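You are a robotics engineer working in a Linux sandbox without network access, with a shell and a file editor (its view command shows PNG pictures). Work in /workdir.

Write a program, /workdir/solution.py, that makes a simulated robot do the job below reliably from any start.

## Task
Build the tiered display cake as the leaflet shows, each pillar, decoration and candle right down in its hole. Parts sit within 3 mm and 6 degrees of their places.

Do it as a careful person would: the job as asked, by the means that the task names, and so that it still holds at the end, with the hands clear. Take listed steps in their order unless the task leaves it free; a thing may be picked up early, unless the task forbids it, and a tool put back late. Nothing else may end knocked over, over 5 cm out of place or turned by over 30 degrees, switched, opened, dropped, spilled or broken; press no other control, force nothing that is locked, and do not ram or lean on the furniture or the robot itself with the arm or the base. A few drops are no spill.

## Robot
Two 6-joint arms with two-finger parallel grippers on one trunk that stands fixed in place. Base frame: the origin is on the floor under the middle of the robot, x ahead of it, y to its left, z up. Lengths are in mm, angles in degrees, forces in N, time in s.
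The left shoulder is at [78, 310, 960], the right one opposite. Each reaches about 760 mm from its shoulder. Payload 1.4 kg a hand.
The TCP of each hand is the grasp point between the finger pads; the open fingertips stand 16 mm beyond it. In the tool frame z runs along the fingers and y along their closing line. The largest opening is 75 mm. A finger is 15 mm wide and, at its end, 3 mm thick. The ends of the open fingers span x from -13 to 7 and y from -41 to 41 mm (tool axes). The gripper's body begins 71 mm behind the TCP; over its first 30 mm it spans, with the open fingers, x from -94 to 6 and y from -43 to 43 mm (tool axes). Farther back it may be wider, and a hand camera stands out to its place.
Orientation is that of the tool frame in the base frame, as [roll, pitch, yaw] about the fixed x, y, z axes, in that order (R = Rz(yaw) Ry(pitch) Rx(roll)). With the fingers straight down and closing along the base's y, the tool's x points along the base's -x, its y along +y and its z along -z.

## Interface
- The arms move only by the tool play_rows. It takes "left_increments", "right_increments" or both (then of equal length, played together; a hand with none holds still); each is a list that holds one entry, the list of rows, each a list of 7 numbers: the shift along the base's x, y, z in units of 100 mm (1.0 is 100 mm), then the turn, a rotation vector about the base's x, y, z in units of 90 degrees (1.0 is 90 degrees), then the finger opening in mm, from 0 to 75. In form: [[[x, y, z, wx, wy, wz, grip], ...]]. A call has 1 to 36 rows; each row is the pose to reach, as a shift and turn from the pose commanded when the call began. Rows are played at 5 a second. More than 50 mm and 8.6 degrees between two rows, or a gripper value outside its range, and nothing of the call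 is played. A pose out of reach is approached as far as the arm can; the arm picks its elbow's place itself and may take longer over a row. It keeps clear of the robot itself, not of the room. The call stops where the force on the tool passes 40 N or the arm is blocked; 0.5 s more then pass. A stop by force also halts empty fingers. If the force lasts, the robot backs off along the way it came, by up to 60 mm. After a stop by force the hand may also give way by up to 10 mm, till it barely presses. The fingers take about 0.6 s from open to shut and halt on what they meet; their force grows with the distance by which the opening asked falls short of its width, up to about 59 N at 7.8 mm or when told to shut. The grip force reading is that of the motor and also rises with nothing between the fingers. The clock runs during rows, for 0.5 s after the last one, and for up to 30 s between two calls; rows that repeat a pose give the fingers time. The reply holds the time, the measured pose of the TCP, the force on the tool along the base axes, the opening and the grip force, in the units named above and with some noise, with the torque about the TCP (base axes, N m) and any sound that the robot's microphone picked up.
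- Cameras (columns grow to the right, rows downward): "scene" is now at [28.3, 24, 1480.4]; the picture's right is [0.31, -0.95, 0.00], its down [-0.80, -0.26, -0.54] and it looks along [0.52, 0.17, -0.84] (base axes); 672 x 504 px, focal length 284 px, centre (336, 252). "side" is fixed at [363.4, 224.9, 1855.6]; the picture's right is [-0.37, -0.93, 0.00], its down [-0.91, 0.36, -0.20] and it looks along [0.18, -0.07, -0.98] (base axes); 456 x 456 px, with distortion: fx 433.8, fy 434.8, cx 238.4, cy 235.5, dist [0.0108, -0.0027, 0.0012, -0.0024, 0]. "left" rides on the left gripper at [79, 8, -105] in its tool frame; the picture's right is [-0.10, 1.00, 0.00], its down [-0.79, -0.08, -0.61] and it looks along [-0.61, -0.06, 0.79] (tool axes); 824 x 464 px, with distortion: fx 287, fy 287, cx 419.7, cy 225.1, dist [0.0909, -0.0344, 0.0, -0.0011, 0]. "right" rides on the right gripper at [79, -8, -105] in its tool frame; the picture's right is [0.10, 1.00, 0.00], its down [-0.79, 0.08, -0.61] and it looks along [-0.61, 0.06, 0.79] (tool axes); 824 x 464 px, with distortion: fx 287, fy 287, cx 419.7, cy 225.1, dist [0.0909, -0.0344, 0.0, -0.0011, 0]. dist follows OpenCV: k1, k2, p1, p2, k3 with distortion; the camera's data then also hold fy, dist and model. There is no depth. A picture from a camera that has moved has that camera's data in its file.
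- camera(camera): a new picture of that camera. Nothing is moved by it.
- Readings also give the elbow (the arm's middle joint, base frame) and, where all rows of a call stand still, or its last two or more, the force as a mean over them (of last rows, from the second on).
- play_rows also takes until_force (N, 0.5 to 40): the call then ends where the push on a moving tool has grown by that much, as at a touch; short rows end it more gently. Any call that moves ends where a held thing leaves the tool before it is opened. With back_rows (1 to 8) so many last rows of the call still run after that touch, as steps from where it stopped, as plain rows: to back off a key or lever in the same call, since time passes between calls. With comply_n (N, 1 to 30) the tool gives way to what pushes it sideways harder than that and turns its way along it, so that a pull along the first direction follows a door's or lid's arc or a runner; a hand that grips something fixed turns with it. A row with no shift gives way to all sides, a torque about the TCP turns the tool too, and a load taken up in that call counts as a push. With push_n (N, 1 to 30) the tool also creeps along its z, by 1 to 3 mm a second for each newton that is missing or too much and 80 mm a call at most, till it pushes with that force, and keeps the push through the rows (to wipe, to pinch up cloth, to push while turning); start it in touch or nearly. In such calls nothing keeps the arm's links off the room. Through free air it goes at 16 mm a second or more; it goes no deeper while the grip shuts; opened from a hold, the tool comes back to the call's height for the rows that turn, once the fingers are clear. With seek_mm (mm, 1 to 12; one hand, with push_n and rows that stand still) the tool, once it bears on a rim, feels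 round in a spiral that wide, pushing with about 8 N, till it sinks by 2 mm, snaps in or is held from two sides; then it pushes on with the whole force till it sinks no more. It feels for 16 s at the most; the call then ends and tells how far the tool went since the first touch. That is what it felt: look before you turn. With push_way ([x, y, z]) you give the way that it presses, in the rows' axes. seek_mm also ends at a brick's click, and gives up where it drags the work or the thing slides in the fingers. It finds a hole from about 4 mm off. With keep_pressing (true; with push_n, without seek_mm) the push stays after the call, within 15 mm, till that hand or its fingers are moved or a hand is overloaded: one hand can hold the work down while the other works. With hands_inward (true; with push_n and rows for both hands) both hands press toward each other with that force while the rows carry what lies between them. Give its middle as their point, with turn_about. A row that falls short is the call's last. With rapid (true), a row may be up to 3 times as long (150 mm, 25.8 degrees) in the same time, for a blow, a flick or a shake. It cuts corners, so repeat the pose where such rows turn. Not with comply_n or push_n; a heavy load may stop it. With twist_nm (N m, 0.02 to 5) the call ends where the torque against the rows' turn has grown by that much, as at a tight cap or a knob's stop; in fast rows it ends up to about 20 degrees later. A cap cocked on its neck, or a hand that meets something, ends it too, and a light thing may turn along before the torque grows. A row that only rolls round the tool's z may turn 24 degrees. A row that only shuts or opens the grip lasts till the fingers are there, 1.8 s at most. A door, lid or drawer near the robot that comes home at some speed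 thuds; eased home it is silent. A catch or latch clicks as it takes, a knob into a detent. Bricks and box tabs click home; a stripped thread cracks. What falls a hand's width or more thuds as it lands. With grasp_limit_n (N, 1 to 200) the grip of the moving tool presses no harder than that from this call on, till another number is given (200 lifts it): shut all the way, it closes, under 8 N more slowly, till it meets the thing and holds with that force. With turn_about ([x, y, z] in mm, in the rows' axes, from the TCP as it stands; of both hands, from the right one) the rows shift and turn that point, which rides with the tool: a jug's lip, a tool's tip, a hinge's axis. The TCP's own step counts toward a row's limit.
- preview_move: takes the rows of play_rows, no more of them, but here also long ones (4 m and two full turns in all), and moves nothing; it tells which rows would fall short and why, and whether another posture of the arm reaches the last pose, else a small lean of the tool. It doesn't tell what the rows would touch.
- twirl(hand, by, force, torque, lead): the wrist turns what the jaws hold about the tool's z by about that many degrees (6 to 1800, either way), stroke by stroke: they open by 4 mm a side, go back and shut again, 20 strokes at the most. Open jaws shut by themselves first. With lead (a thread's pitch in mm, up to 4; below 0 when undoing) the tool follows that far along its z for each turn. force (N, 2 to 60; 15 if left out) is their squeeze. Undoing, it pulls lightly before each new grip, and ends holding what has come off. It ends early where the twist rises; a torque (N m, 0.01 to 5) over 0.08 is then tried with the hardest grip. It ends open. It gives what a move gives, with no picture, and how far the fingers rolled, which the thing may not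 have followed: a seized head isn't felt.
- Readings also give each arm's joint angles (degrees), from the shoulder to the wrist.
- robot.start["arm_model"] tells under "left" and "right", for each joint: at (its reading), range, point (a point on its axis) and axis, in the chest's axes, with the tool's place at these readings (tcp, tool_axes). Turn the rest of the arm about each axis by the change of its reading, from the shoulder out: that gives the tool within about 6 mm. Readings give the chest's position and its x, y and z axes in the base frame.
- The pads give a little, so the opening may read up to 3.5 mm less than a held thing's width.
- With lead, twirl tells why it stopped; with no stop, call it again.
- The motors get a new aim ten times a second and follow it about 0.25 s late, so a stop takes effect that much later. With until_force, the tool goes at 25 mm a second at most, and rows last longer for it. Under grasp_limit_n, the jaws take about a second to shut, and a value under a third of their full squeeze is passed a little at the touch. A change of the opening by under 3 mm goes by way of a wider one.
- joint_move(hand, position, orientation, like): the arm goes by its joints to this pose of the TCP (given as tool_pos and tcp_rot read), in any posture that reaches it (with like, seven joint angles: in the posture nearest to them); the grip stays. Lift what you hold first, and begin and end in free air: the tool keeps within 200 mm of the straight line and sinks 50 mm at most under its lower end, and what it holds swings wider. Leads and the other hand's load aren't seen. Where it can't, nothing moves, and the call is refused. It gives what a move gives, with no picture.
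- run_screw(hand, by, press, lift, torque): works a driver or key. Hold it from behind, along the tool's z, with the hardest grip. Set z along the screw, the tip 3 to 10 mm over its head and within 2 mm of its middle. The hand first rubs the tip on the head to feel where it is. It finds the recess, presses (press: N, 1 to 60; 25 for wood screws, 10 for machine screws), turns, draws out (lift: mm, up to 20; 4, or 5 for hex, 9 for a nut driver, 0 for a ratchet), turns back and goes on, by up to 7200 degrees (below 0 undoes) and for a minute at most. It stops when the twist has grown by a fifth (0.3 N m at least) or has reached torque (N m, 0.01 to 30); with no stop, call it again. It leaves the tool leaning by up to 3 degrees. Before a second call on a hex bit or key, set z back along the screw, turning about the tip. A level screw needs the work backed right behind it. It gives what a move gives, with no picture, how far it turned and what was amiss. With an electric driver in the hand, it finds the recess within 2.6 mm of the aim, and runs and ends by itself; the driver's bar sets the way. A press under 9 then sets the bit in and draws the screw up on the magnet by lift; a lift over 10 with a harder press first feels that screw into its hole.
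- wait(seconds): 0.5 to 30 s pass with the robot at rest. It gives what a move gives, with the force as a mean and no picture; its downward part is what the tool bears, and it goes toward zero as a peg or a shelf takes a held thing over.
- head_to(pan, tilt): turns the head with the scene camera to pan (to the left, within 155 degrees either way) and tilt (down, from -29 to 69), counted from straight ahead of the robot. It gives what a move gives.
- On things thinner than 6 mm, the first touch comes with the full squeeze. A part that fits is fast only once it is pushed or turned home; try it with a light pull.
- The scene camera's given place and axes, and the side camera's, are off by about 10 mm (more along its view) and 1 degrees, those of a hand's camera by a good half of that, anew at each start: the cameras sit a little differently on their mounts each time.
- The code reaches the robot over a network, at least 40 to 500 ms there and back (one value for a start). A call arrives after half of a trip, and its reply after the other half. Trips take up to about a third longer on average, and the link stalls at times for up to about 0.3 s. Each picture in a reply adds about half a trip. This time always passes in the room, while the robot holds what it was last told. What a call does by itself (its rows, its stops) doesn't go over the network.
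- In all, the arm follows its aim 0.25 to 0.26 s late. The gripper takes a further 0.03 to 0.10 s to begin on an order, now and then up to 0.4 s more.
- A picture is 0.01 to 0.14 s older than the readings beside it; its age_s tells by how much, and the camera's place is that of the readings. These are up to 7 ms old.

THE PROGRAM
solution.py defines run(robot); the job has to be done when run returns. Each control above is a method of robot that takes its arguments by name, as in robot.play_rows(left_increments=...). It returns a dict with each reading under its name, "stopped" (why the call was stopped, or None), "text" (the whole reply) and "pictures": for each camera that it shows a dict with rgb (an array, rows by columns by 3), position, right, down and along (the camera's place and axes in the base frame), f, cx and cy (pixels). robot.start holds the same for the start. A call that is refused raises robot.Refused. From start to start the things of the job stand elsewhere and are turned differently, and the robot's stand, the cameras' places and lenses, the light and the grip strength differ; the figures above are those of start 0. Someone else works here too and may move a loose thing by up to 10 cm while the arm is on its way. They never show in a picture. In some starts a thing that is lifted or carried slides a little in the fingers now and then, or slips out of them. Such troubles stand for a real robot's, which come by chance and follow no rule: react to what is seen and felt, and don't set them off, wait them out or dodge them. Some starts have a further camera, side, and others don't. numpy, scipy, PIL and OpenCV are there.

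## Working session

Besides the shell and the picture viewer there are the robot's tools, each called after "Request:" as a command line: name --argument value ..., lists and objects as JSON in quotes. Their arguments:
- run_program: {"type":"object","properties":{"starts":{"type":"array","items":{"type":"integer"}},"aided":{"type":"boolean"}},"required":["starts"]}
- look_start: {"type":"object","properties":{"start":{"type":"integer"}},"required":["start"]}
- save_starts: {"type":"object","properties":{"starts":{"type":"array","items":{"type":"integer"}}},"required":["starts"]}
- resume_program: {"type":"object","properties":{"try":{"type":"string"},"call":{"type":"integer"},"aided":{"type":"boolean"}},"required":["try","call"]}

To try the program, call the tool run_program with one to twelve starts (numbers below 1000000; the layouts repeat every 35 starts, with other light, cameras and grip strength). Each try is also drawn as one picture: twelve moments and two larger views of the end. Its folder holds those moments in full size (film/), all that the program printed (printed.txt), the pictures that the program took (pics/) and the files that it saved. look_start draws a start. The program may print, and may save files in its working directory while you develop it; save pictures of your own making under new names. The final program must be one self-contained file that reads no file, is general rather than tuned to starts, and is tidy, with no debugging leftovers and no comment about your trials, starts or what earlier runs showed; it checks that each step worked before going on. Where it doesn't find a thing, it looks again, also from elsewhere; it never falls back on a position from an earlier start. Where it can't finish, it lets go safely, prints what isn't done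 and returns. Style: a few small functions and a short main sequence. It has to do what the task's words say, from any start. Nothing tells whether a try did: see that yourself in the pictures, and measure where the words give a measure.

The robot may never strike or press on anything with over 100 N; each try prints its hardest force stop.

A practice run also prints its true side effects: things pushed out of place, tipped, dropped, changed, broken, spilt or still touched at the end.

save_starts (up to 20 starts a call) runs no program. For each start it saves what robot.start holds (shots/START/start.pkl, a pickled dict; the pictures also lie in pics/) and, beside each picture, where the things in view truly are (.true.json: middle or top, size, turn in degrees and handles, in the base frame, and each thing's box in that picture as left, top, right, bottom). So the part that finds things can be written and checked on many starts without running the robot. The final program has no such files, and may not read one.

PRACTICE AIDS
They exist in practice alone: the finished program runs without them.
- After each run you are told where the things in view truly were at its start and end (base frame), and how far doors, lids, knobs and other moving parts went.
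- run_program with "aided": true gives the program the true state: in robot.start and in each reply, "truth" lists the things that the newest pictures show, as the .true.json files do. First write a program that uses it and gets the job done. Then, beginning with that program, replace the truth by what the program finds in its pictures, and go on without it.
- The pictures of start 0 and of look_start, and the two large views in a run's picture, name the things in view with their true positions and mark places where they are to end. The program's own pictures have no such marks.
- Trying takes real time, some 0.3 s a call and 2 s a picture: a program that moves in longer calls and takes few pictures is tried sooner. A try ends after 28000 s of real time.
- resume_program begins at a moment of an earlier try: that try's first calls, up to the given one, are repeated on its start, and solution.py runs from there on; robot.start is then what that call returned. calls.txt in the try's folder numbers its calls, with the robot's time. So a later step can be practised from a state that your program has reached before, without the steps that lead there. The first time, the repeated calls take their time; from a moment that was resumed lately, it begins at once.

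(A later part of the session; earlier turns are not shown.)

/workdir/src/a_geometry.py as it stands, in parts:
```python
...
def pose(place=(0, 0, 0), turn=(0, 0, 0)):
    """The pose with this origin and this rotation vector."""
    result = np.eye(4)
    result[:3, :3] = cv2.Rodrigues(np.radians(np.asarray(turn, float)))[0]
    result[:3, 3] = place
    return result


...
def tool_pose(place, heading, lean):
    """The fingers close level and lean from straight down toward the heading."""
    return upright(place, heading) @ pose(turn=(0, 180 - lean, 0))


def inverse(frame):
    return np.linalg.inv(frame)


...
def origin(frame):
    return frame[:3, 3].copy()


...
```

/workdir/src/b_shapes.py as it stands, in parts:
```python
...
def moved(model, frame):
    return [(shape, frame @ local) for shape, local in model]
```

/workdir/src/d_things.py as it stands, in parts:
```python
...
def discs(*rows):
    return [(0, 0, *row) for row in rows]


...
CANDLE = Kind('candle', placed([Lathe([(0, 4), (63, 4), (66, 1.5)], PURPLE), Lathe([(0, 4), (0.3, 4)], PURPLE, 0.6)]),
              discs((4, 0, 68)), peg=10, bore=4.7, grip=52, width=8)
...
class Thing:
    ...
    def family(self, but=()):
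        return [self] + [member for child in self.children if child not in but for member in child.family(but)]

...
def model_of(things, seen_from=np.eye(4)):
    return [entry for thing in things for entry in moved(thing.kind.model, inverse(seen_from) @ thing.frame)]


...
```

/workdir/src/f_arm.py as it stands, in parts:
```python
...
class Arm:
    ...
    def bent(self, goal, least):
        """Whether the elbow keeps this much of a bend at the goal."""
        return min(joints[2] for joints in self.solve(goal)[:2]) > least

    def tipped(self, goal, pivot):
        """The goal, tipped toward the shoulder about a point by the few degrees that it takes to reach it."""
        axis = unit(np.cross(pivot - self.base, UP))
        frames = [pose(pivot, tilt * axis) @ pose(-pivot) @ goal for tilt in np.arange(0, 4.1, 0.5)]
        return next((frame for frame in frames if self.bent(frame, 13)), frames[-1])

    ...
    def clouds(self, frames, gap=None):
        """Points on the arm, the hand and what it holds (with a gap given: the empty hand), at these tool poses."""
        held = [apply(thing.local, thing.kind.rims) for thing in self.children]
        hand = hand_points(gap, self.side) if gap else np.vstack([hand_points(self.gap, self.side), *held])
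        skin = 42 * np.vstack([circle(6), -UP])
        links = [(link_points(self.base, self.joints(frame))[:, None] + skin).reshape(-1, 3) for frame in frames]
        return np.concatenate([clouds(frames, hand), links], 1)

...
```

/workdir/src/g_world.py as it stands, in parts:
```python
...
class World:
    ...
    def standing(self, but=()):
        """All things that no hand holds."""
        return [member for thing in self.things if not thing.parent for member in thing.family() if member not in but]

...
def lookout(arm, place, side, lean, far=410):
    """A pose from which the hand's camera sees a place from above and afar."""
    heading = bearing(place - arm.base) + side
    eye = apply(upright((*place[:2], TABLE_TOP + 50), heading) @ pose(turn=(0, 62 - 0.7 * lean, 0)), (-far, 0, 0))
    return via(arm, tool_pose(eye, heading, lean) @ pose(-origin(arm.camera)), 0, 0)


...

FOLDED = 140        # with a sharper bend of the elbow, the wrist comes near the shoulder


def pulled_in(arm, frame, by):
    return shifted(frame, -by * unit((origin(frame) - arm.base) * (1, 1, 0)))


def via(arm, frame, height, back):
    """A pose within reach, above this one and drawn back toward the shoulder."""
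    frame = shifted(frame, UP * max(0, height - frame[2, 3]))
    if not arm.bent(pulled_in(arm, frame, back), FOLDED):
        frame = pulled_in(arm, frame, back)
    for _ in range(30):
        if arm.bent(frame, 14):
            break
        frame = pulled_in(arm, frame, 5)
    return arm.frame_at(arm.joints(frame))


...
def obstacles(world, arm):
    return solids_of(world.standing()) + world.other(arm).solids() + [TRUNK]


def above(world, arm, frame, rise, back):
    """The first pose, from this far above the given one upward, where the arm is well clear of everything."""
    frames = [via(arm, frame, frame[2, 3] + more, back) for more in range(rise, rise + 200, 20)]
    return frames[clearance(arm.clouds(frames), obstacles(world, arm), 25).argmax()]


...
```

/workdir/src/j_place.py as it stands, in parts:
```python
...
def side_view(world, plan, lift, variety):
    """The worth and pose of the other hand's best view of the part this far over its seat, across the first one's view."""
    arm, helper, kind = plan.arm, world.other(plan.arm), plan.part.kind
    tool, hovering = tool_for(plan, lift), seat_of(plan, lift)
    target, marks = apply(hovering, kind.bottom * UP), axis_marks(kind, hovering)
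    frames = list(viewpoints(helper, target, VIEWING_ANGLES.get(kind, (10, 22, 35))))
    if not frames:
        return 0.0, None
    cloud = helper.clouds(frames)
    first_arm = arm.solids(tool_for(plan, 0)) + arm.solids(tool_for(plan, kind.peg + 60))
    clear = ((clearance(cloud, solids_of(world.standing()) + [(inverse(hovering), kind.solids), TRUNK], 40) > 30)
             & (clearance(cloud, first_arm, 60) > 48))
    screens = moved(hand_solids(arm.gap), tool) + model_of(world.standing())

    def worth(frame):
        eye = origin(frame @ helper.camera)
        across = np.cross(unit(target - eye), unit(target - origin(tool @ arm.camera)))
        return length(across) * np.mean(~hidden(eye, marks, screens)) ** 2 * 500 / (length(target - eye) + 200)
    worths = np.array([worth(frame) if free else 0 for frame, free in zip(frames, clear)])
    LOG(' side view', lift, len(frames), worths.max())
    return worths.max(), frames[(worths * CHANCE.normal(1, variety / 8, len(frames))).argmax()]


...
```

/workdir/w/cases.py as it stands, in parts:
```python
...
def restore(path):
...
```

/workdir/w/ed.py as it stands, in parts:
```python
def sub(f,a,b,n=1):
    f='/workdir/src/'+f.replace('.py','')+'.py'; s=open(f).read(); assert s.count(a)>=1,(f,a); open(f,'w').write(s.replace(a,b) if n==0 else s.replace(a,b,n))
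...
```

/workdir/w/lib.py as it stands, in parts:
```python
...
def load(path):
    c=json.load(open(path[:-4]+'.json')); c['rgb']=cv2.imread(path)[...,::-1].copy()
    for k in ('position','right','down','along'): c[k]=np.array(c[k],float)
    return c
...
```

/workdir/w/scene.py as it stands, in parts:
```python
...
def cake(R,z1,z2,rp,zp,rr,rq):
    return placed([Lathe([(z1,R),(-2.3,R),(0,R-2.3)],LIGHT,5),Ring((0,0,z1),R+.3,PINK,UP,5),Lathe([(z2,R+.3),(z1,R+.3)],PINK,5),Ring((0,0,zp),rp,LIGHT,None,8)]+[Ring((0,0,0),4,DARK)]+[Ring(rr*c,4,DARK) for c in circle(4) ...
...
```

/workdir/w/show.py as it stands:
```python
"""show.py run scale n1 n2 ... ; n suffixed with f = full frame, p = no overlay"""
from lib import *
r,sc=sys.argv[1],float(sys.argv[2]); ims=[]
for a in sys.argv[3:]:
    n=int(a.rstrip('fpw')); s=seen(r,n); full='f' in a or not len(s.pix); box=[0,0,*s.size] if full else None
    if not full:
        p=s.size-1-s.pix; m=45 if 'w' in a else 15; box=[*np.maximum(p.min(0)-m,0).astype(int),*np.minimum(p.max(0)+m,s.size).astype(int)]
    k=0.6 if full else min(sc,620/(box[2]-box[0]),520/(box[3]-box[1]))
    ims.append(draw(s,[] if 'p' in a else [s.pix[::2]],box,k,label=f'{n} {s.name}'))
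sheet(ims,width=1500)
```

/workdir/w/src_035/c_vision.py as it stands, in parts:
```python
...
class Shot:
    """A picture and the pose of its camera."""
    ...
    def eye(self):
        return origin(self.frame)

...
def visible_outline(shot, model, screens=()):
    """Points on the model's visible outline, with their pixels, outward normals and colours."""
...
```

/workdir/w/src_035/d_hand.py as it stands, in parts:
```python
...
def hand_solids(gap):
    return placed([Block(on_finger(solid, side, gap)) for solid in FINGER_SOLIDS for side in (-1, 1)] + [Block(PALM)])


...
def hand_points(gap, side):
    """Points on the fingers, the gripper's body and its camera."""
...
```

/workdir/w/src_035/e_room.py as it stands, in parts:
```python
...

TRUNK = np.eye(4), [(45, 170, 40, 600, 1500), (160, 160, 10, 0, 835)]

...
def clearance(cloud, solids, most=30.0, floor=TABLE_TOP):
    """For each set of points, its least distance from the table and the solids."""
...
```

```bash
cd /workdir; for r in 033_start60 033_start61 035_start76; do echo "== $r"; grep -v "^ *#\|moved\|try \|repeat" runs/$r/log.txt | grep -B9 -A5 "thud\|slipped" | cut -c1-170 | head -24; done; grep -H "STOPPED" runs/0{26,28,31,32,33,34,35}_*/log.txt | cut -c1-200 | head -20
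```

```text
== 033_start60
SEATED pink tier 0.91 562 [-0.1  0.2 -1.9 -0.5  0.0 -0.3]
CHECK pink tier call 399 sim 1063.70 real 1330 cpu 146
PLAN small tier left [ 50.0 -67.5  -7.5  12.0  25.0] [603.1 -50.4 785.0]
  travel right [ 230.0 -530.0 1050.0] rise 0 0 spare 12.0 [30.0 30.0] 33
  travel left [541.8  -7.2 885.7] rise 300 130 spare -3.2 [18.8 -5.3] 22
NOTE moving [ 3.6 -3.0 -6.9]
  sight left small tier [  0.3 -12.5   4.2  -1.6   0.0  -0.1] share 1.00 28
TROUBLE the small tier is not where it was
CHECK trouble call 404 sim 1087.50 real 1369 cpu 153
SOUND 405 heard: thud
  travel left [ 230.0  530.0 1050.0] rise 30 0 spare 12.0 [21.8 30.0] 32
  travel right [ 434.4 -118.4 1018.6] rise 0 0 spare 12.0 [30.0 30.0] 22
  sight right small tier [  3.8 -22.0  -3.7  -1.6  -0.0   0.5] share 0.91 213
  travel right [ 230.0 -530.0 1050.0] rise 0 0 spare 12.0 [30.0 30.0] 22
PLAN small tier left [ 50.0 -67.5   0.0   9.5  25.0] [606.7 -66.0 785.0]
== 033_start61
  adjust r/low rack 0.01(181) r/heart 0.77(106) l/low rack 0.96(330) l/heart 0.00(73)
POOR
  in hand [ 0.0  0.0  0.0  0.0 -0.0  0.0] [(0.78, 106), (0.78, 106)]
  sight right low rack [ 7.9 12.4 10.0 -0.8  0.1  0.3] share 0.14 229
  sight left low rack [ 0.1 -0.4 -0.1  0.1 -0.1  0.2] share 0.96 331
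  held by helper [ 0.0  0.0  0.0 -0.0 -0.0 -0.0] 0.00 73
  adjust r/low rack 0.01(181) r/heart 0.77(106) l/low rack 0.97(330) l/heart 0.00(73)
POOR
 tip [ 0.8  0.7 -0.1] tilt [ 0.3  0.3 -0.0]
SOUND 1080 heard: thud
  adjust r/low rack 0.00(88) r/heart 0.00(108) l/low rack 0.86(330) l/heart 0.00(108)
SEATED heart 0.00 216 [ 0.0 -0.0  0.0 -0.0  0.0  0.0]
  adjust r/low rack 0.00(88) r/heart 0.00(108) l/low rack 0.86(330) l/heart 0.00(108)
SEATED heart 0.00 216 [ 0.0 -0.0  0.0 -0.0  0.0  0.0]
TROUBLE a heart has fallen
== 035_start76
runs/028_start50/log.txt:STOPPED 827 stopped in row 7 (left hand): the force on the tool passed its limit at 40 N (the readings are from after the stop); the commanded pose is now the measured one
runs/028_start50/log.txt:STOPPED 828 stopped in row 2 (left hand): the force on the tool passed its limit at 40 N (the readings are from after the stop); the commanded pose is now the measured one
runs/028_start50/log.txt:STOPPED 829 stopped in row 2 (left hand): the force on the tool passed its limit at 40 N (the readings are from after the stop); the commanded pose is now the measured one
runs/033_start61/log.txt:STOPPED 648 stopped in row 2 (right hand): the force on the tool passed its limit at 44 N (the readings are from after the stop); the commanded pose is now the measured one
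runs/033_start61/log.txt:STOPPED 649 stopped in row 3 (right hand): the force on the tool passed its limit at 53 N (the readings are from after the stop); the commanded pose is now the measured one
runs/033_start61/log.txt:STOPPED 650 stopped in row 3 (right hand): the force on the tool passed its limit at 46 N (the readings are from after the stop); the commanded pose is now the measured one
runs/035_start76/log.txt:STOPPED 372 stopped in row 9 (left hand): the held thing left the tool; the commanded pose is now the measured one
```

```bash
cd /workdir; for r in 036_start77 036_start79; do echo "== $r"; grep "DROP\|FOUND\|RESULT\|PLAN\|TROUBLE\|SEATED" runs/$r/log.txt | cut -c1-150 | uniq; done
```

```text
== 036_start77
PLAN bell left [ 40.0 -45.0 -15.0  14.3  18.3] [459.2 366.2 782.0]
SEATED bell 0.94 284 [ 0.6 -0.3  0.3 -0.1  0.2 -0.0]
RESULT bell True
PLAN pillar left [ 40.0  52.5 -22.5  20.0  30.0] [500.1 423.8 782.0]
DROP pillar [487.7 130.0 892.3]
TROUBLE the pillar has fallen
FOUND pillar large tier [486.8 134.4 822.4] [-0.0  0.0 10.0]
PLAN pillar left [ 40.0 -30.0 -22.5  30.0  30.0] [486.8 134.4 822.4]
SEATED pillar 0.80 366 [ 0.0 -0.3 -0.0 -0.3  0.4 -0.0]
RESULT pillar True
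PLAN pillar left [ 40.0  52.5 -15.0  20.0  27.9] [484.9 475.5 782.0]
DROP pillar [500.2 346.7 866.4]
TROUBLE the pillar has fallen
FOUND pillar None [534.4 300.8 752.1] [2.2 9.4 2.6]
PLAN pillar left [40.0 52.5 -7.5 20.0 28.7] [468.4 519.6 782.0]
SEATED pillar 0.89 323 [ 0.4  0.3  0.2  0.0 -0.5 -0.0]
RESULT pillar True
PLAN pillar left [ 40.0  15.0 -22.5  30.0  27.9] [455.5 573.2 782.0]
DROP pillar [388.1 196.2 891.6]
TROUBLE the pillar has fallen
TROUBLE the right hand found no free way
PLAN pillar left [ 75.0   0.0  -7.5 -10.6  27.7] [534.4 300.8 752.1]
TROUBLE the pillar is out of reach
FOUND pillar None [345.0 118.3 764.2] [-0.2  9.7 -2.5]
PLAN pillar left [ 65.0 -22.5 -30.0 -12.6  26.5] [345.0 118.3 764.2]
TROUBLE the pillar is out of reach
RESULT pillar False
PLAN pillar left [ 65.0 -22.5   0.0 -12.6  29.6] [345.0 118.3 764.2]
TROUBLE the pillar is out of reach
FOUND pillar None [528.2 308.1 765.3] [ 4.9  8.4 -2.5]
PLAN pillar left [ 75.0 -37.5 -52.5 -20.9  30.0] [528.2 308.1 765.3]
TROUBLE the pillar is out of reach
FOUND pillar None [528.0 307.2 764.3] [ 4.8  8.5 -2.1]
PLAN pillar left [ 75.0 -30.0 -67.5 -19.7  30.0] [528.0 307.2 764.3]
TROUBLE the pillar is out of reach
FOUND pillar None [536.6 309.3 751.5] [2.8 9.3 2.4]
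PLAN pillar left [ 70.0 -15.0  37.5 -15.3  27.8] [536.6 309.3 751.5]
TROUBLE the pillar is out of reach
RESULT pillar False
PLAN rose left [15.0 37.5  0.0 10.8 14.8] [406.2 555.6 782.0]
DROP rose [463.9 489.3 856.5]
TROUBLE the rose has fallen
FOUND rose None [468.7 529.1 796.1] [-3.0 -9.2  2.4]
PLAN rose left [10.0 97.5  7.5 11.2 14.8] [429.7 456.4 782.0]
SEATED rose 0.93 122 [ 0.3 -0.5 -0.4  1.2  0.2  0.0]
RESULT rose True
PLAN rose left [ 40.0   0.0 -30.0   9.9  13.9] [445.0 413.1 782.0]
DROP rose [407.1 144.0 882.3]
TROUBLE the rose has fallen
FOUND rose None [524.7 574.1 754.6] [-2.0 -9.8  0.3]
PLAN rose left [ 40.0   7.5 -22.5   9.9  13.9] [419.4 505.6 782.0]
SEATED rose 0.85 151 [ 0.3  0.4 -0.3  0.0  0.5  0.0]
RESULT rose True
PLAN rose left [40.0 37.5 -7.5 -1.5 13.9] [468.7 529.1 796.1]
TROUBLE the rose is not where it was
FOUND rose None [ 581.3 1403.3  754.9] [ -0.4 -10.0  -0.3]
PLAN rose left [ 55.0  60.0   7.5 -20.9  14.1] [524.7 574.1 754.6]
TROUBLE the rose is out of reach
FOUND rose None [533.7 604.7 754.8] [ 4.7 -8.4  2.6]
PLAN rose left [70.0 15.0 15.0  9.2 14.9] [533.7 604.7 754.8]
TROUBLE the rose is not where it was
FOUND rose None [529.5 559.5 754.6] [-8.2 -5.0  2.8]
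PLAN rose left [ 45.0  90.0 -82.5 -20.2  13.9] [529.5 559.5 754.6]
TROUBLE the rose is out of reach
RESULT rose False
PLAN rose left [ 45.0  90.0 -22.5 -20.2  13.9] [529.5 559.5 754.6]
TROUBLE the rose is out of reach
FOUND rose None [529.6 559.9 754.0] [-8.2 -5.0  2.8]
PLAN rose left [ 45.0  90.0 -30.0 -20.5  13.9] [529.6 559.9 754.0]
TROUBLE the rose is out of reach
FOUND rose None [529.4 559.9 754.2] [-8.2 -5.0  2.8]
PLAN rose left [ 45.0  90.0  15.0 -20.2  13.9] [529.4 559.9 754.2]
TROUBLE the rose is out of reach
FOUND rose None [529.5 560.1 753.5] [-8.2 -5.0  2.8]
PLAN rose left [ 30.0 -82.5  67.5 -21.0  14.1] [529.5 560.1 753.5]
TROUBLE the rose is out of reach
RESULT rose False
== 036_start79
PLAN bell left [40.0 45.0 -7.5 14.1 18.3] [410.1 358.6 782.0]
SEATED bell 0.93 280 [ 0.6 -0.4  0.2 -0.1  0.3 -0.0]
RESULT bell True
PLAN pillar left [ 40.0  52.5 -15.0  20.0  30.0] [475.8 410.0 782.0]
DROP pillar [498.1 272.9 886.4]
TROUBLE the pillar has fallen
FOUND pillar None [524.6 299.2 750.2] [ 8.8  4.8 -0.0]
PLAN pillar left [ 35.0  67.5 -45.0  19.9  30.0] [484.7 507.5 782.0]
SEATED pillar 0.83 361 [ 0.5  0.2 -0.1  0.0  0.2  0.0]
RESULT pillar True
PLAN pillar left [40.0 37.5 -7.5 30.0 28.5] [487.5 560.5 782.0]
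DROP pillar [490.5 201.2 856.4]
TROUBLE the pillar has fallen
FOUND pillar large tier [488.1 203.0 822.7] [-0.1  0.0 10.0]
PLAN pillar left [ 40.0 -82.5  -7.5  22.9  28.5] [488.1 203.0 822.7]
SEATED pillar 0.81 345 [ 0.2 -0.6  0.2 -0.0 -0.0  0.0]
RESULT pillar True
PLAN pillar left [ 40.0  30.0 -22.5  30.0  28.2] [479.9 459.1 782.0]
DROP pillar [401.2 238.2 873.5]
TROUBLE the pillar has fallen
FOUND pillar None [406.6 199.5 832.1] [ 1.1 -9.9 -0.1]
PLAN pillar left [70.0  0.0  7.5  4.1 26.6] [406.6 199.5 832.1]
SEATED pillar 0.85 304 [ 0.6 -0.8  0.1  0.0  0.1  0.0]
RESULT pillar True
PLAN pillar right [ 45.0  82.5  60.0 -99.0  26.7] [524.6 299.2 750.2]
TROUBLE the pillar is out of reach
FOUND pillar None [521.8 295.3 752.3] [8.8 4.0 2.6]
PLAN pillar left [ 75.0 -22.5 -52.5 -26.6  30.0] [521.8 295.3 752.3]
TROUBLE the pillar is out of reach
FOUND pillar None [522.2 294.8 752.3] [8.8 4.1 2.6]
PLAN pillar left [ 75.0 -22.5  22.5 -26.9  22.3] [522.2 294.8 752.3]
TROUBLE the pillar is out of reach
FOUND pillar None [522.0 295.7 752.1] [8.7 4.1 2.6]
PLAN pillar left [ 75.0 -22.5  22.5 -26.9  22.3] [522.0 295.7 752.1]
TROUBLE the pillar is out of reach
RESULT pillar False
PLAN rose left [10.0 45.0  0.0 11.2 15.2] [432.9 559.5 782.0]
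DROP rose [481.3 484.9 857.1]
TROUBLE the rose has fallen
FOUND rose None [455.8 545.1 796.0] [-8.2 -5.3  2.1]
PLAN rose left [10.0 75.0  0.0 11.2 15.2] [417.8 461.0 782.0]
SEATED rose 0.83 106 [ 0.5 -0.2 -0.2  0.1  0.5 -0.0]
RESULT rose True
PLAN rose left [ 10.0  30.0 -90.0  11.2  15.2] [412.4 412.0 782.0]
DROP rose [437.2 352.1 942.7]
TROUBLE the rose has fallen
FOUND rose None [497.3 282.4 765.4] [-5.8  8.2 -0.1]
PLAN rose left [40.0 30.0 45.0  9.8 13.9] [427.5 505.2 782.0]
SEATED rose 0.96 142 [-0.2  0.5 -0.8 -0.3 -0.1 -0.0]
RESULT rose True
PLAN rose left [ 75.0  30.0 -22.5  -0.6  15.2] [497.3 282.4 765.4]
TROUBLE the rose is not where it was
FOUND rose None [501.6 290.1 753.8] [-6.4  7.3  2.6]
PLAN rose left [ 60.0 -45.0  -7.5  -6.6  14.3] [501.6 290.1 753.8]
TROUBLE the rose is out of reach
FOUND rose None [502.5 291.4 754.0] [-6.5  7.4  2.1]
PLAN rose left [40.0 82.5 30.0 -7.4 13.9] [455.8 545.1 796.0]
TROUBLE the rose is out of reach
FOUND rose None [456.7 536.2 796.7] [-9.5 -2.7  1.7]
PLAN rose left [ 60.0 -45.0 -22.5 -11.3  14.3] [502.5 291.4 754.0]
TROUBLE the rose is out of reach
RESULT rose False
PLAN rose left [ 60.0 -45.0 -52.5 -11.3  14.3] [502.5 291.4 754.0]
TROUBLE the rose is out of reach
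FOUND rose None [502.8 289.0 755.3] [-6.3  7.8  0.6]
PLAN rose left [ 35.0  90.0  15.0 -10.8  14.0] [456.7 536.2 796.7]
TROUBLE the rose is out of reach
FOUND rose None [456.6 539.3 795.7] [-8.5 -4.8  2.0]
PLAN rose left [40.0 82.5 -7.5 -7.9 13.9] [456.6 539.3 795.7]
TROUBLE the rose is out of reach
FOUND rose None [453.9 542.4 801.0] [-8.2 -5.4 -2.0]
PLAN rose left [ 55.0 -37.5 -67.5 -19.3  14.1] [502.8 289.0 755.3]
TROUBLE the rose is out of reach
RESULT rose False
```

```bash
cd /workdir/w; cat ed.py; cat > t.py <<'E'
from ed import *
sub('e_room.py', "TRUNK = np.eye(4), [(45, 170, 40, 600, 1500), (160, 160, 10, 0, 835)]",
"""BODY = [(np.eye(4), [(30, 80, 30, 600, 1500), (60, 300, 30, 0, 920), (160, 160, 10, 0, 835)]),
        *[(pose((-60, y, 0)), discs((60, 920, 1000))) for y in (-300, 300)]]""")
sub('g_world.py', "+ [TRUNK]", "+ BODY")
sub('h_plan.py', "+ [TRUNK]", "+ BODY")
sub('j_place.py', "[(inverse(hovering), kind.solids), TRUNK], 40)", "[(inverse(hovering), kind.solids)] + BODY, 40)")
sub('k_shift.py', "[TRUNK]", "BODY")
sub('g_world.py', """    return via(arm, tool_pose(eye, heading, lean) @ pose(-origin(arm.camera)), 0, 0)
""", """    frames = [pulled_in(arm, tool_pose(eye, heading, lean) @ pose(-origin(arm.camera)), -out) for out in range(0, 300, 15)]
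    return via(arm, next((frame for frame in frames if not arm.cramped(frame)), frames[-1]), 0, 0)
""")
sub('g_world.py', """FOLDED = 140        # with a sharper bend of the elbow, the wrist comes near the shoulder


""", "")
sub('g_world.py', "if not arm.bent(pulled_in(arm, frame, back), FOLDED):", "if not arm.cramped(pulled_in(arm, frame, back)):")
sub('f_arm.py', """    def tipped(self, goal, pivot):""", """    def cramped(self, goal):
        \"\"\"Whether the hand would come near the robot's own body at the goal.\"\"\"
        return self.bent(goal, 140) or clearance(clouds([goal], hand_points(75, self.side)), BODY, floor=0)[0] < 25

    def tipped(self, goal, pivot):""")
sub('g_world.py', """    return frames[clearance(arm.clouds(frames), obstacles(world, arm), 25).argmax()]""",
"""    return frames[(clearance(arm.clouds(frames), obstacles(world, arm), 25) - np.arange(len(frames)) / 2).argmax()]""")
E
python3 t.py; cat > t1.py <<'E'
from cases import *
import time
for d in sorted(glob.glob('/workdir/runs/035_*')):
    W=restore(sorted(glob.glob(d+'/state*.pkl'))[-1]); out=[]
    for arm in W.arms:
        pic=load(sorted(glob.glob('/workdir/start0/pics/000_%s.png'%arm.side))[0])
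        cand=[t for t in W.cake.family() if t.kind is CANDLE]
        for lean in (25,35,45,55):
            t0=time.time(); g=above(W,arm,lookout(arm,origin(W.cake.frame),0,lean),0,0)
            sh=Shot(pic,g@arm.camera); scr=moved(hand_solids(75),g)
            n=[len(visible_outline(sh,model_of([c]),scr+model_of(W.standing(but=[c])))[0]) for c in cand]
            out.append('%s%d z%d %s'%(arm.side[0],lean,g[2,3],n))
    print(os.path.basename(d),origin(W.cake.frame)[:2].round(),'\n  ',*out[:4],'\n  ',*out[4:])
E
python3 t1.py
```

```text
def sub(f,a,b,n=1):
    f='/workdir/src/'+f.replace('.py','')+'.py'; s=open(f).read(); assert s.count(a)>=1,(f,a); open(f,'w').write(s.replace(a,b) if n==0 else s.replace(a,b,n))
def between(f,a,b,new):
    f='/workdir/src/'+f.replace('.py','')+'.py'; s=open(f).read(); i=s.index(a); j=s.index(b,i) if b else len(s); open(f,'w').write(s[:i]+new+s[j:])
035_start62 [589. 181.] 
   l25 z1017 [16, 87, 88, 88] l35 z1002 [21, 87, 89, 88] l45 z983 [26, 87, 88, 88] l55 z963 [24, 86, 85, 85] 
   r25 z1020 [69, 87, 41, 87] r35 z1003 [70, 88, 36, 88] r45 z984 [68, 88, 23, 87] r55 z961 [62, 85, 18, 85]
035_start64 [571. 167.] 
   l25 z1013 [23, 87, 87, 86] l35 z997 [28, 87, 88, 88] l45 z979 [32, 87, 88, 86] l55 z958 [37, 86, 85, 86] 
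   r25 z1010 [55, 87, 58, 87] r35 z995 [53, 88, 53, 86] r45 z977 [50, 88, 39, 87] r55 z956 [41, 85, 40, 85]
035_start70 [547. 187.] 
   l25 z1015 [6, 87, 73, 87] l35 z998 [9, 88, 87, 87] l45 z979 [10, 88, 87, 87] l55 z958 [9, 85, 85, 85] 
   r25 z1015 [59, 87, 55, 88] r35 z999 [54, 88, 51, 88] r45 z980 [47, 87, 49, 88] r55 z959 [44, 85, 39, 85]
035_start72 [557. 175.] 
   l25 z1017 [5, 87, 88, 87] l35 z999 [9, 89, 88, 86] l45 z980 [9, 88, 87, 87] l55 z958 [8, 85, 85, 85] 
   r25 z1015 [58, 87, 54, 88] r35 z999 [54, 88, 52, 88] r45 z981 [45, 86, 49, 88] r55 z960 [43, 85, 40, 85]
035_start73 [561. 197.] 
   l25 z1024 [19, 87, 88, 86] l35 z1006 [24, 88, 88, 87] l45 z986 [30, 86, 88, 87] l55 z963 [28, 86, 85, 85] 
   r25 z1018 [70, 87, 36, 87] r35 z1002 [66, 88, 22, 87] r45 z983 [69, 88, 0, 86] r55 z962 [62, 85, 9, 85]
035_start74 [540. 187.] 
   l25 z1013 [23, 87, 87, 86] l35 z995 [27, 87, 88, 87] l45 z974 [32, 87, 88, 87] l55 z952 [36, 86, 85, 85] 
   r25 z1015 [69, 87, 32, 87] r35 z998 [70, 88, 21, 87] r45 z979 [68, 88, 0, 87] r55 z958 [62, 85, 8, 85]
035_start75 [601. 192.] 
   l25 z1024 [4, 87, 88, 87] l35 z1007 [7, 89, 89, 87] l45 z987 [8, 88, 88, 87] l55 z965 [8, 85, 84, 85] 
   r25 z1020 [58, 87, 55, 87] r35 z1002 [54, 88, 53, 88] r45 z982 [37, 86, 50, 88] r55 z959 [39, 85, 41, 85]
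035_start76 [606. 188.] 
   l25 z1024 [14, 87, 87, 88] l35 z1007 [20, 87, 88, 88] l45 z987 [21, 87, 88, 88] l55 z965 [21, 86, 85, 85] 
   r25 z1014 [69, 87, 43, 87] r35 z997 [69, 88, 38, 87] r45 z978 [68, 88, 0, 87] r55 z956 [62, 85, 0, 85]
```

```bash
cd /workdir; for s in 62 64 70 72; do grep -A22 "PUSHED" runs/035_start$s/log.txt | tail -24 | grep -v "repeat" | cut -c1-130; echo; done | head -60
```

```text
PUSHED 35.00 [569.4 165.4 822.0] 1.64 home [590.9 177.7 822.0] 1.04
  travel left [456.9 100.4 809.5] rise 0 0 spare 3.0 [20.7 22.9] 5
  sight left large tier [ 0.5  2.5 -0.4  0.1 -0.0  0.5] share 0.84 811
  sight left large tier [-0.3 -3.6  0.2  0.0 -0.0 -1.7] share 0.82 803
PUSHED 30.00 [589.6 173.6 822.0] 0.38 home [590.9 177.7 822.0] 1.04
  travel left [ 423.7  209.7 1017.7] rise 30 0 spare 4.0 [22.0 30.0] 15
  sight left large tier [ 2.3  4.8 -4.2  0.6  0.1  0.3] share 0.87 1513
  sight left large tier [-0.3 -0.1 -0.3  0.0  0.0 -0.0] share 0.87 1513
   candle left 0.62 24 [-0.0 -0.1 -0.0  0.9 -0.2 -0.0]
   candle left 1.00 84 [-0.1 -0.2 -0.5 -0.3 -0.6  0.0]
   candle left 0.99 86 [-0.1 -0.1 -0.8 -0.3 -1.9  0.0]
   candle left 0.98 88 [ 0.0  0.2 -0.3  0.1 -0.8  0.0]
      #270
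  travel left [ 230.0  530.0 1050.0] rise 0 0 spare 12.0 [30.0 30.0] 19
  travel right [ 421.7   32.3 1021.0] rise 0 0 spare 12.0 [30.0 30.0] 27
  sight right large tier [-2.6  2.9 -0.6 -0.4 -0.1  0.1] share 0.87 1092
  sight right large tier [ 0.2 -0.0  0.2 -0.0 -0.0  0.0] share 0.86 1091
   candle right -1 0 [-0.0 -0.1 -0.0  0.9 -0.2 -0.0]
   candle right -1 0 [-0.1 -0.2 -0.5 -0.3 -0.6  0.0]
   candle right 0.96 27 [-0.2  0.0 -0.7 -0.5 -1.6  0.0]
   candle right 0.93 42 [ 0.0  0.3 -0.4  1.2  0.3 -0.0]
      #271
  travel right [ 230.0 -530.0 1050.0] rise 0 0 spare 12.0 [30.0 30.0] 27
CHECK END call 809 sim 2186.80 real 2526 cpu 297

PUSHED -40.00 [491.9 152.4 822.0] 3.70 home [577.2 167.5 822.0] 2.61
  travel left [362.5 141.0 809.5] rise 60 0 spare 4.9 [23.0 22.9] 18
  sight left large tier [-0.2 -4.1  0.1 -0.5 -0.1  0.6] share 0.81 818
  sight left large tier [-1.1 -4.0  1.1  0.0 -0.4  0.4] share 0.79 782
PUSHED 5.00 [572.3 162.6 822.0] 4.75 home [577.2 167.5 822.0] 2.61
  travel left [ 403.0  198.1 1013.9] rise 30 0 spare 2.2 [20.2 30.0] 12
  sight left large tier [-0.6  3.8 -1.2  0.1  0.6 -0.3] share 0.87 1507
  sight left large tier [-0.4 -0.0 -0.2 -0.0 -0.0 -0.1] share 0.89 1509
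   candle left 0.68 31 [-0.0 -0.0  0.0  0.0  0.0  0.0]
   candle left 0.99 85 [ 0.1  0.2 -0.5  0.1 -0.6 -0.0]
   candle left 0.99 85 [-0.0  0.0 -0.5  0.1 -0.9  0.0]
   candle left 1.00 84 [-0.1 -0.1 -0.7 -0.6 -1.3  0.0]
      #280
  travel left [ 230.0  530.0 1050.0] rise 0 0 spare 12.0 [30.0 30.0] 18
  travel right [ 428.8   41.8 1010.7] rise 0 0 spare 12.0 [30.0 30.0] 28
  sight right large tier [-4.0 -1.5 -4.1 -0.7  0.4  0.5] share 0.87 949
  sight right large tier [-0.1 -0.1  0.0  0.0 -0.0 -0.0] share 0.88 948
   candle right -1 0 [-0.0 -0.0  0.0  0.0  0.0  0.0]
   candle right -1 0 [ 0.1  0.2 -0.5  0.1 -0.6 -0.0]
   candle right -1 0 [-0.0  0.0 -0.5  0.1 -0.9  0.0]
   candle right 1.00 41 [ 0.4 -0.6 -0.8  0.9  0.0 -0.0]
      #281
  travel right [ 230.0 -530.0 1050.0] rise 0 0 spare 12.0 [30.0 30.0] 28
CHECK END call 812 sim 2153.50 real 2516 cpu 317

PUSHED -40.00 [491.0 176.0 822.0] -8.05 home [550.7 184.6 822.0] -3.64
  travel left [361.5 164.7 809.5] rise 60 0 spare 4.9 [23.0 22.9] 17
  sight left large tier [ 1.5 -2.6  0.9 -0.4 -0.3  0.3] share 0.79 837
  sight left large tier [-0.6 -3.8  0.7  0.0 -0.1 -2.8] share 0.78 833
PUSHED 5.00 [546.4 180.0 822.0] -10.56 home [550.7 184.6 822.0] -3.64
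  travel left [ 372.0  207.9 1015.5] rise 30 0 spare 4.3 [22.3 30.0] 12
  sight left large tier [ 0.8  1.0 -1.9 -0.3  0.0  0.4] share 0.89 1399
  sight left large tier [-0.2 -0.1 -0.5  0.0  0.1  0.0] share 0.88 1400
   candle left 0.30 10 [ 0.0  0.0 -0.0 -0.2  0.0  0.0]
   candle left 0.99 85 [-0.1 -0.1 -0.5  0.2 -0.8  0.0]
```

```bash
cd /workdir/w; python3 show.py 035_start64 1 280 281; cat ../src/c_vision.py | sed -n 1,110p
```

```text
# ---------------------------------------------------------------- vision

def camera_pose(picture):
    """Where a picture's own data put its camera."""
    left, _, right = np.linalg.svd(np.array([picture[axis] for axis in ('right', 'down', 'along')]).T)
    frame = pose(picture['position'])
    frame[:3, :3] = left @ right
    return frame


class Shot:
    """A picture and the pose of its camera."""

    def __init__(self, picture, frame, balance=1.0):
        self.rgb = picture['rgb'].astype(np.float32) * np.float32(balance)
        self.smooth = cv2.GaussianBlur(self.rgb, (0, 0), 0.7)
        self.frame = frame
        self.focal = np.array([picture['f'], picture.get('fy', picture['f'])])
        self.centre = np.array([picture['cx'], picture['cy']])
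        self.dist = np.array(picture.get('dist', np.zeros(5)), float)
        self.size = np.array(self.rgb.shape[1::-1])

    @property
    def eye(self):
        return origin(self.frame)

    def project(self, points):
        local = (np.atleast_2d(points) - self.eye) @ self.frame[:3, :3]
        x, y = (local[:, :2] / np.maximum(local[:, 2:], 1e-3)).T
        k1, k2, p1, p2, _ = self.dist
        square = np.minimum(x * x + y * y, 3.2)
        scale = 1 + k1 * square + k2 * square ** 2
        bent = np.c_[x * scale + 2 * p1 * x * y + p2 * (square + 2 * x * x),
                     y * scale + p1 * (square + 2 * y * y) + 2 * p2 * x * y]
        return bent * self.focal + self.centre

    def rays(self, pixels):
        plain = (np.array(pixels, float).reshape(-1, 1, 2) - self.centre) / self.focal
        plain = cv2.undistortPoints(plain, np.eye(3), self.dist).reshape(-1, 2)
        return unit(np.c_[plain, np.ones(len(plain))] @ self.frame[:3, :3].T)

    def on_level(self, pixels, height):
        rays = self.rays(pixels)
        return self.eye + rays * ((height - self.eye[2]) / np.minimum(rays[:, 2:], -1e-3))

    def shows(self, pixels, margin=3):
        return ((pixels > margin) & (pixels < self.size - 1 - margin)).all(-1)

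    def colours(self, pixels):
        flat = np.ascontiguousarray(pixels, np.float32).reshape(len(pixels), -1, 2)
        found = cv2.remap(self.smooth, flat, None, cv2.INTER_LINEAR, borderMode=cv2.BORDER_REPLICATE)
        return found.reshape(*pixels.shape[:-1], 3)


def hidden(eye, points, model, owners=-1):
    """Which points lie behind a solid of the model, other than their own."""
    result, rays = np.zeros(len(points), bool), unit(points - eye)
    for index, (shape, frame) in enumerate(model):
        if hasattr(shape, 'hides'):
            middle = apply(frame, shape.middle) - eye
            near = (middle @ middle - (rays @ middle) ** 2 < shape.bound ** 2) & ~result & (owners != index)
            if near.any():
                back = inverse(frame)
                result[near] = shape.hides(apply(back, eye), apply(back, points[near]))
    return result


def visible_outline(shot, model, screens=()):
    """Points on the model's visible outline, with their pixels, outward normals and colours."""
    rows, owners = [], []
    for index, (shape, frame) in enumerate(model):
        local = shape.outline(apply(inverse(frame), shot.eye))
        rows.append(np.c_[apply(frame, local[:, :3]), local[:, 3:6] @ frame[:3, :3].T,
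                          local[:, 6:9] @ frame[:3, :3].T, local[:, 9:]])
        owners += [index] * len(local)
    rows, owners = np.vstack(rows), np.array(owners, int)
    inside = shot.shows(shot.project(rows[:, :3]), 5)
    rows, owners = rows[inside], owners[inside]
    probes = rows[:, :3] + 1.5 * unit(shot.eye - rows[:, :3])
    rows = rows[~hidden(shot.eye, probes, [*model, *screens], owners)]
    points = rows[:, :3]
    pixels = shot.project(points)
    tangents = unit(shot.project(points + 0.1 * rows[:, 3:6]) - pixels)
    normals = np.c_[tangents[:, 1], -tangents[:, 0]]
    normals *= np.sign(((shot.project(points + 0.1 * rows[:, 6:9]) - pixels) * normals).sum(1, keepdims=True))
    return points, pixels, normals, rows[:, 9:]


def edge_profiles(shot, pixels, normals, colours, offsets):
    """How sharply each point's colour falls off, at these offsets along its normal."""
    spots = pixels[:, None] + offsets[None, :, None] * normals[:, None]
    fall = shot.colours(spots - normals[:, None]) - shot.colours(spots + normals[:, None])
    fall = np.einsum('nkc,nc->nk', fall, colours)
    return np.where((colours == WHITE).all(1)[:, None], np.maximum(fall, -fall / 2), fall)


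def find_edges(shot, pixels, normals, colours, reach):
    """The offset and strength of the best edge near each outline point."""
    offsets = np.arange(-reach, reach + 0.1, 0.5)
    fall = edge_profiles(shot, pixels, normals, colours, offsets)
    peaks = (fall[:, 1:-1] >= fall[:, :-2]) & (fall[:, 1:-1] > fall[:, 2:])
    score = peaks * fall[:, 1:-1] * np.exp(-0.7 * (offsets[1:-1] / reach) ** 2)
    best, row = score.argmax(1) + 1, np.arange(len(fall))
    before, at, after = fall[row, best - 1], fall[row, best], fall[row, best + 1]
    finer = np.clip(0.5 * (before - after) / np.minimum(before - 2 * at + after, -1e-6), -1, 1)
    return offsets[best] + 0.5 * finer, np.where(score.max(1) > 0, at, 0)


def best_shift(shot, pixels, normals, colours, reach):
```

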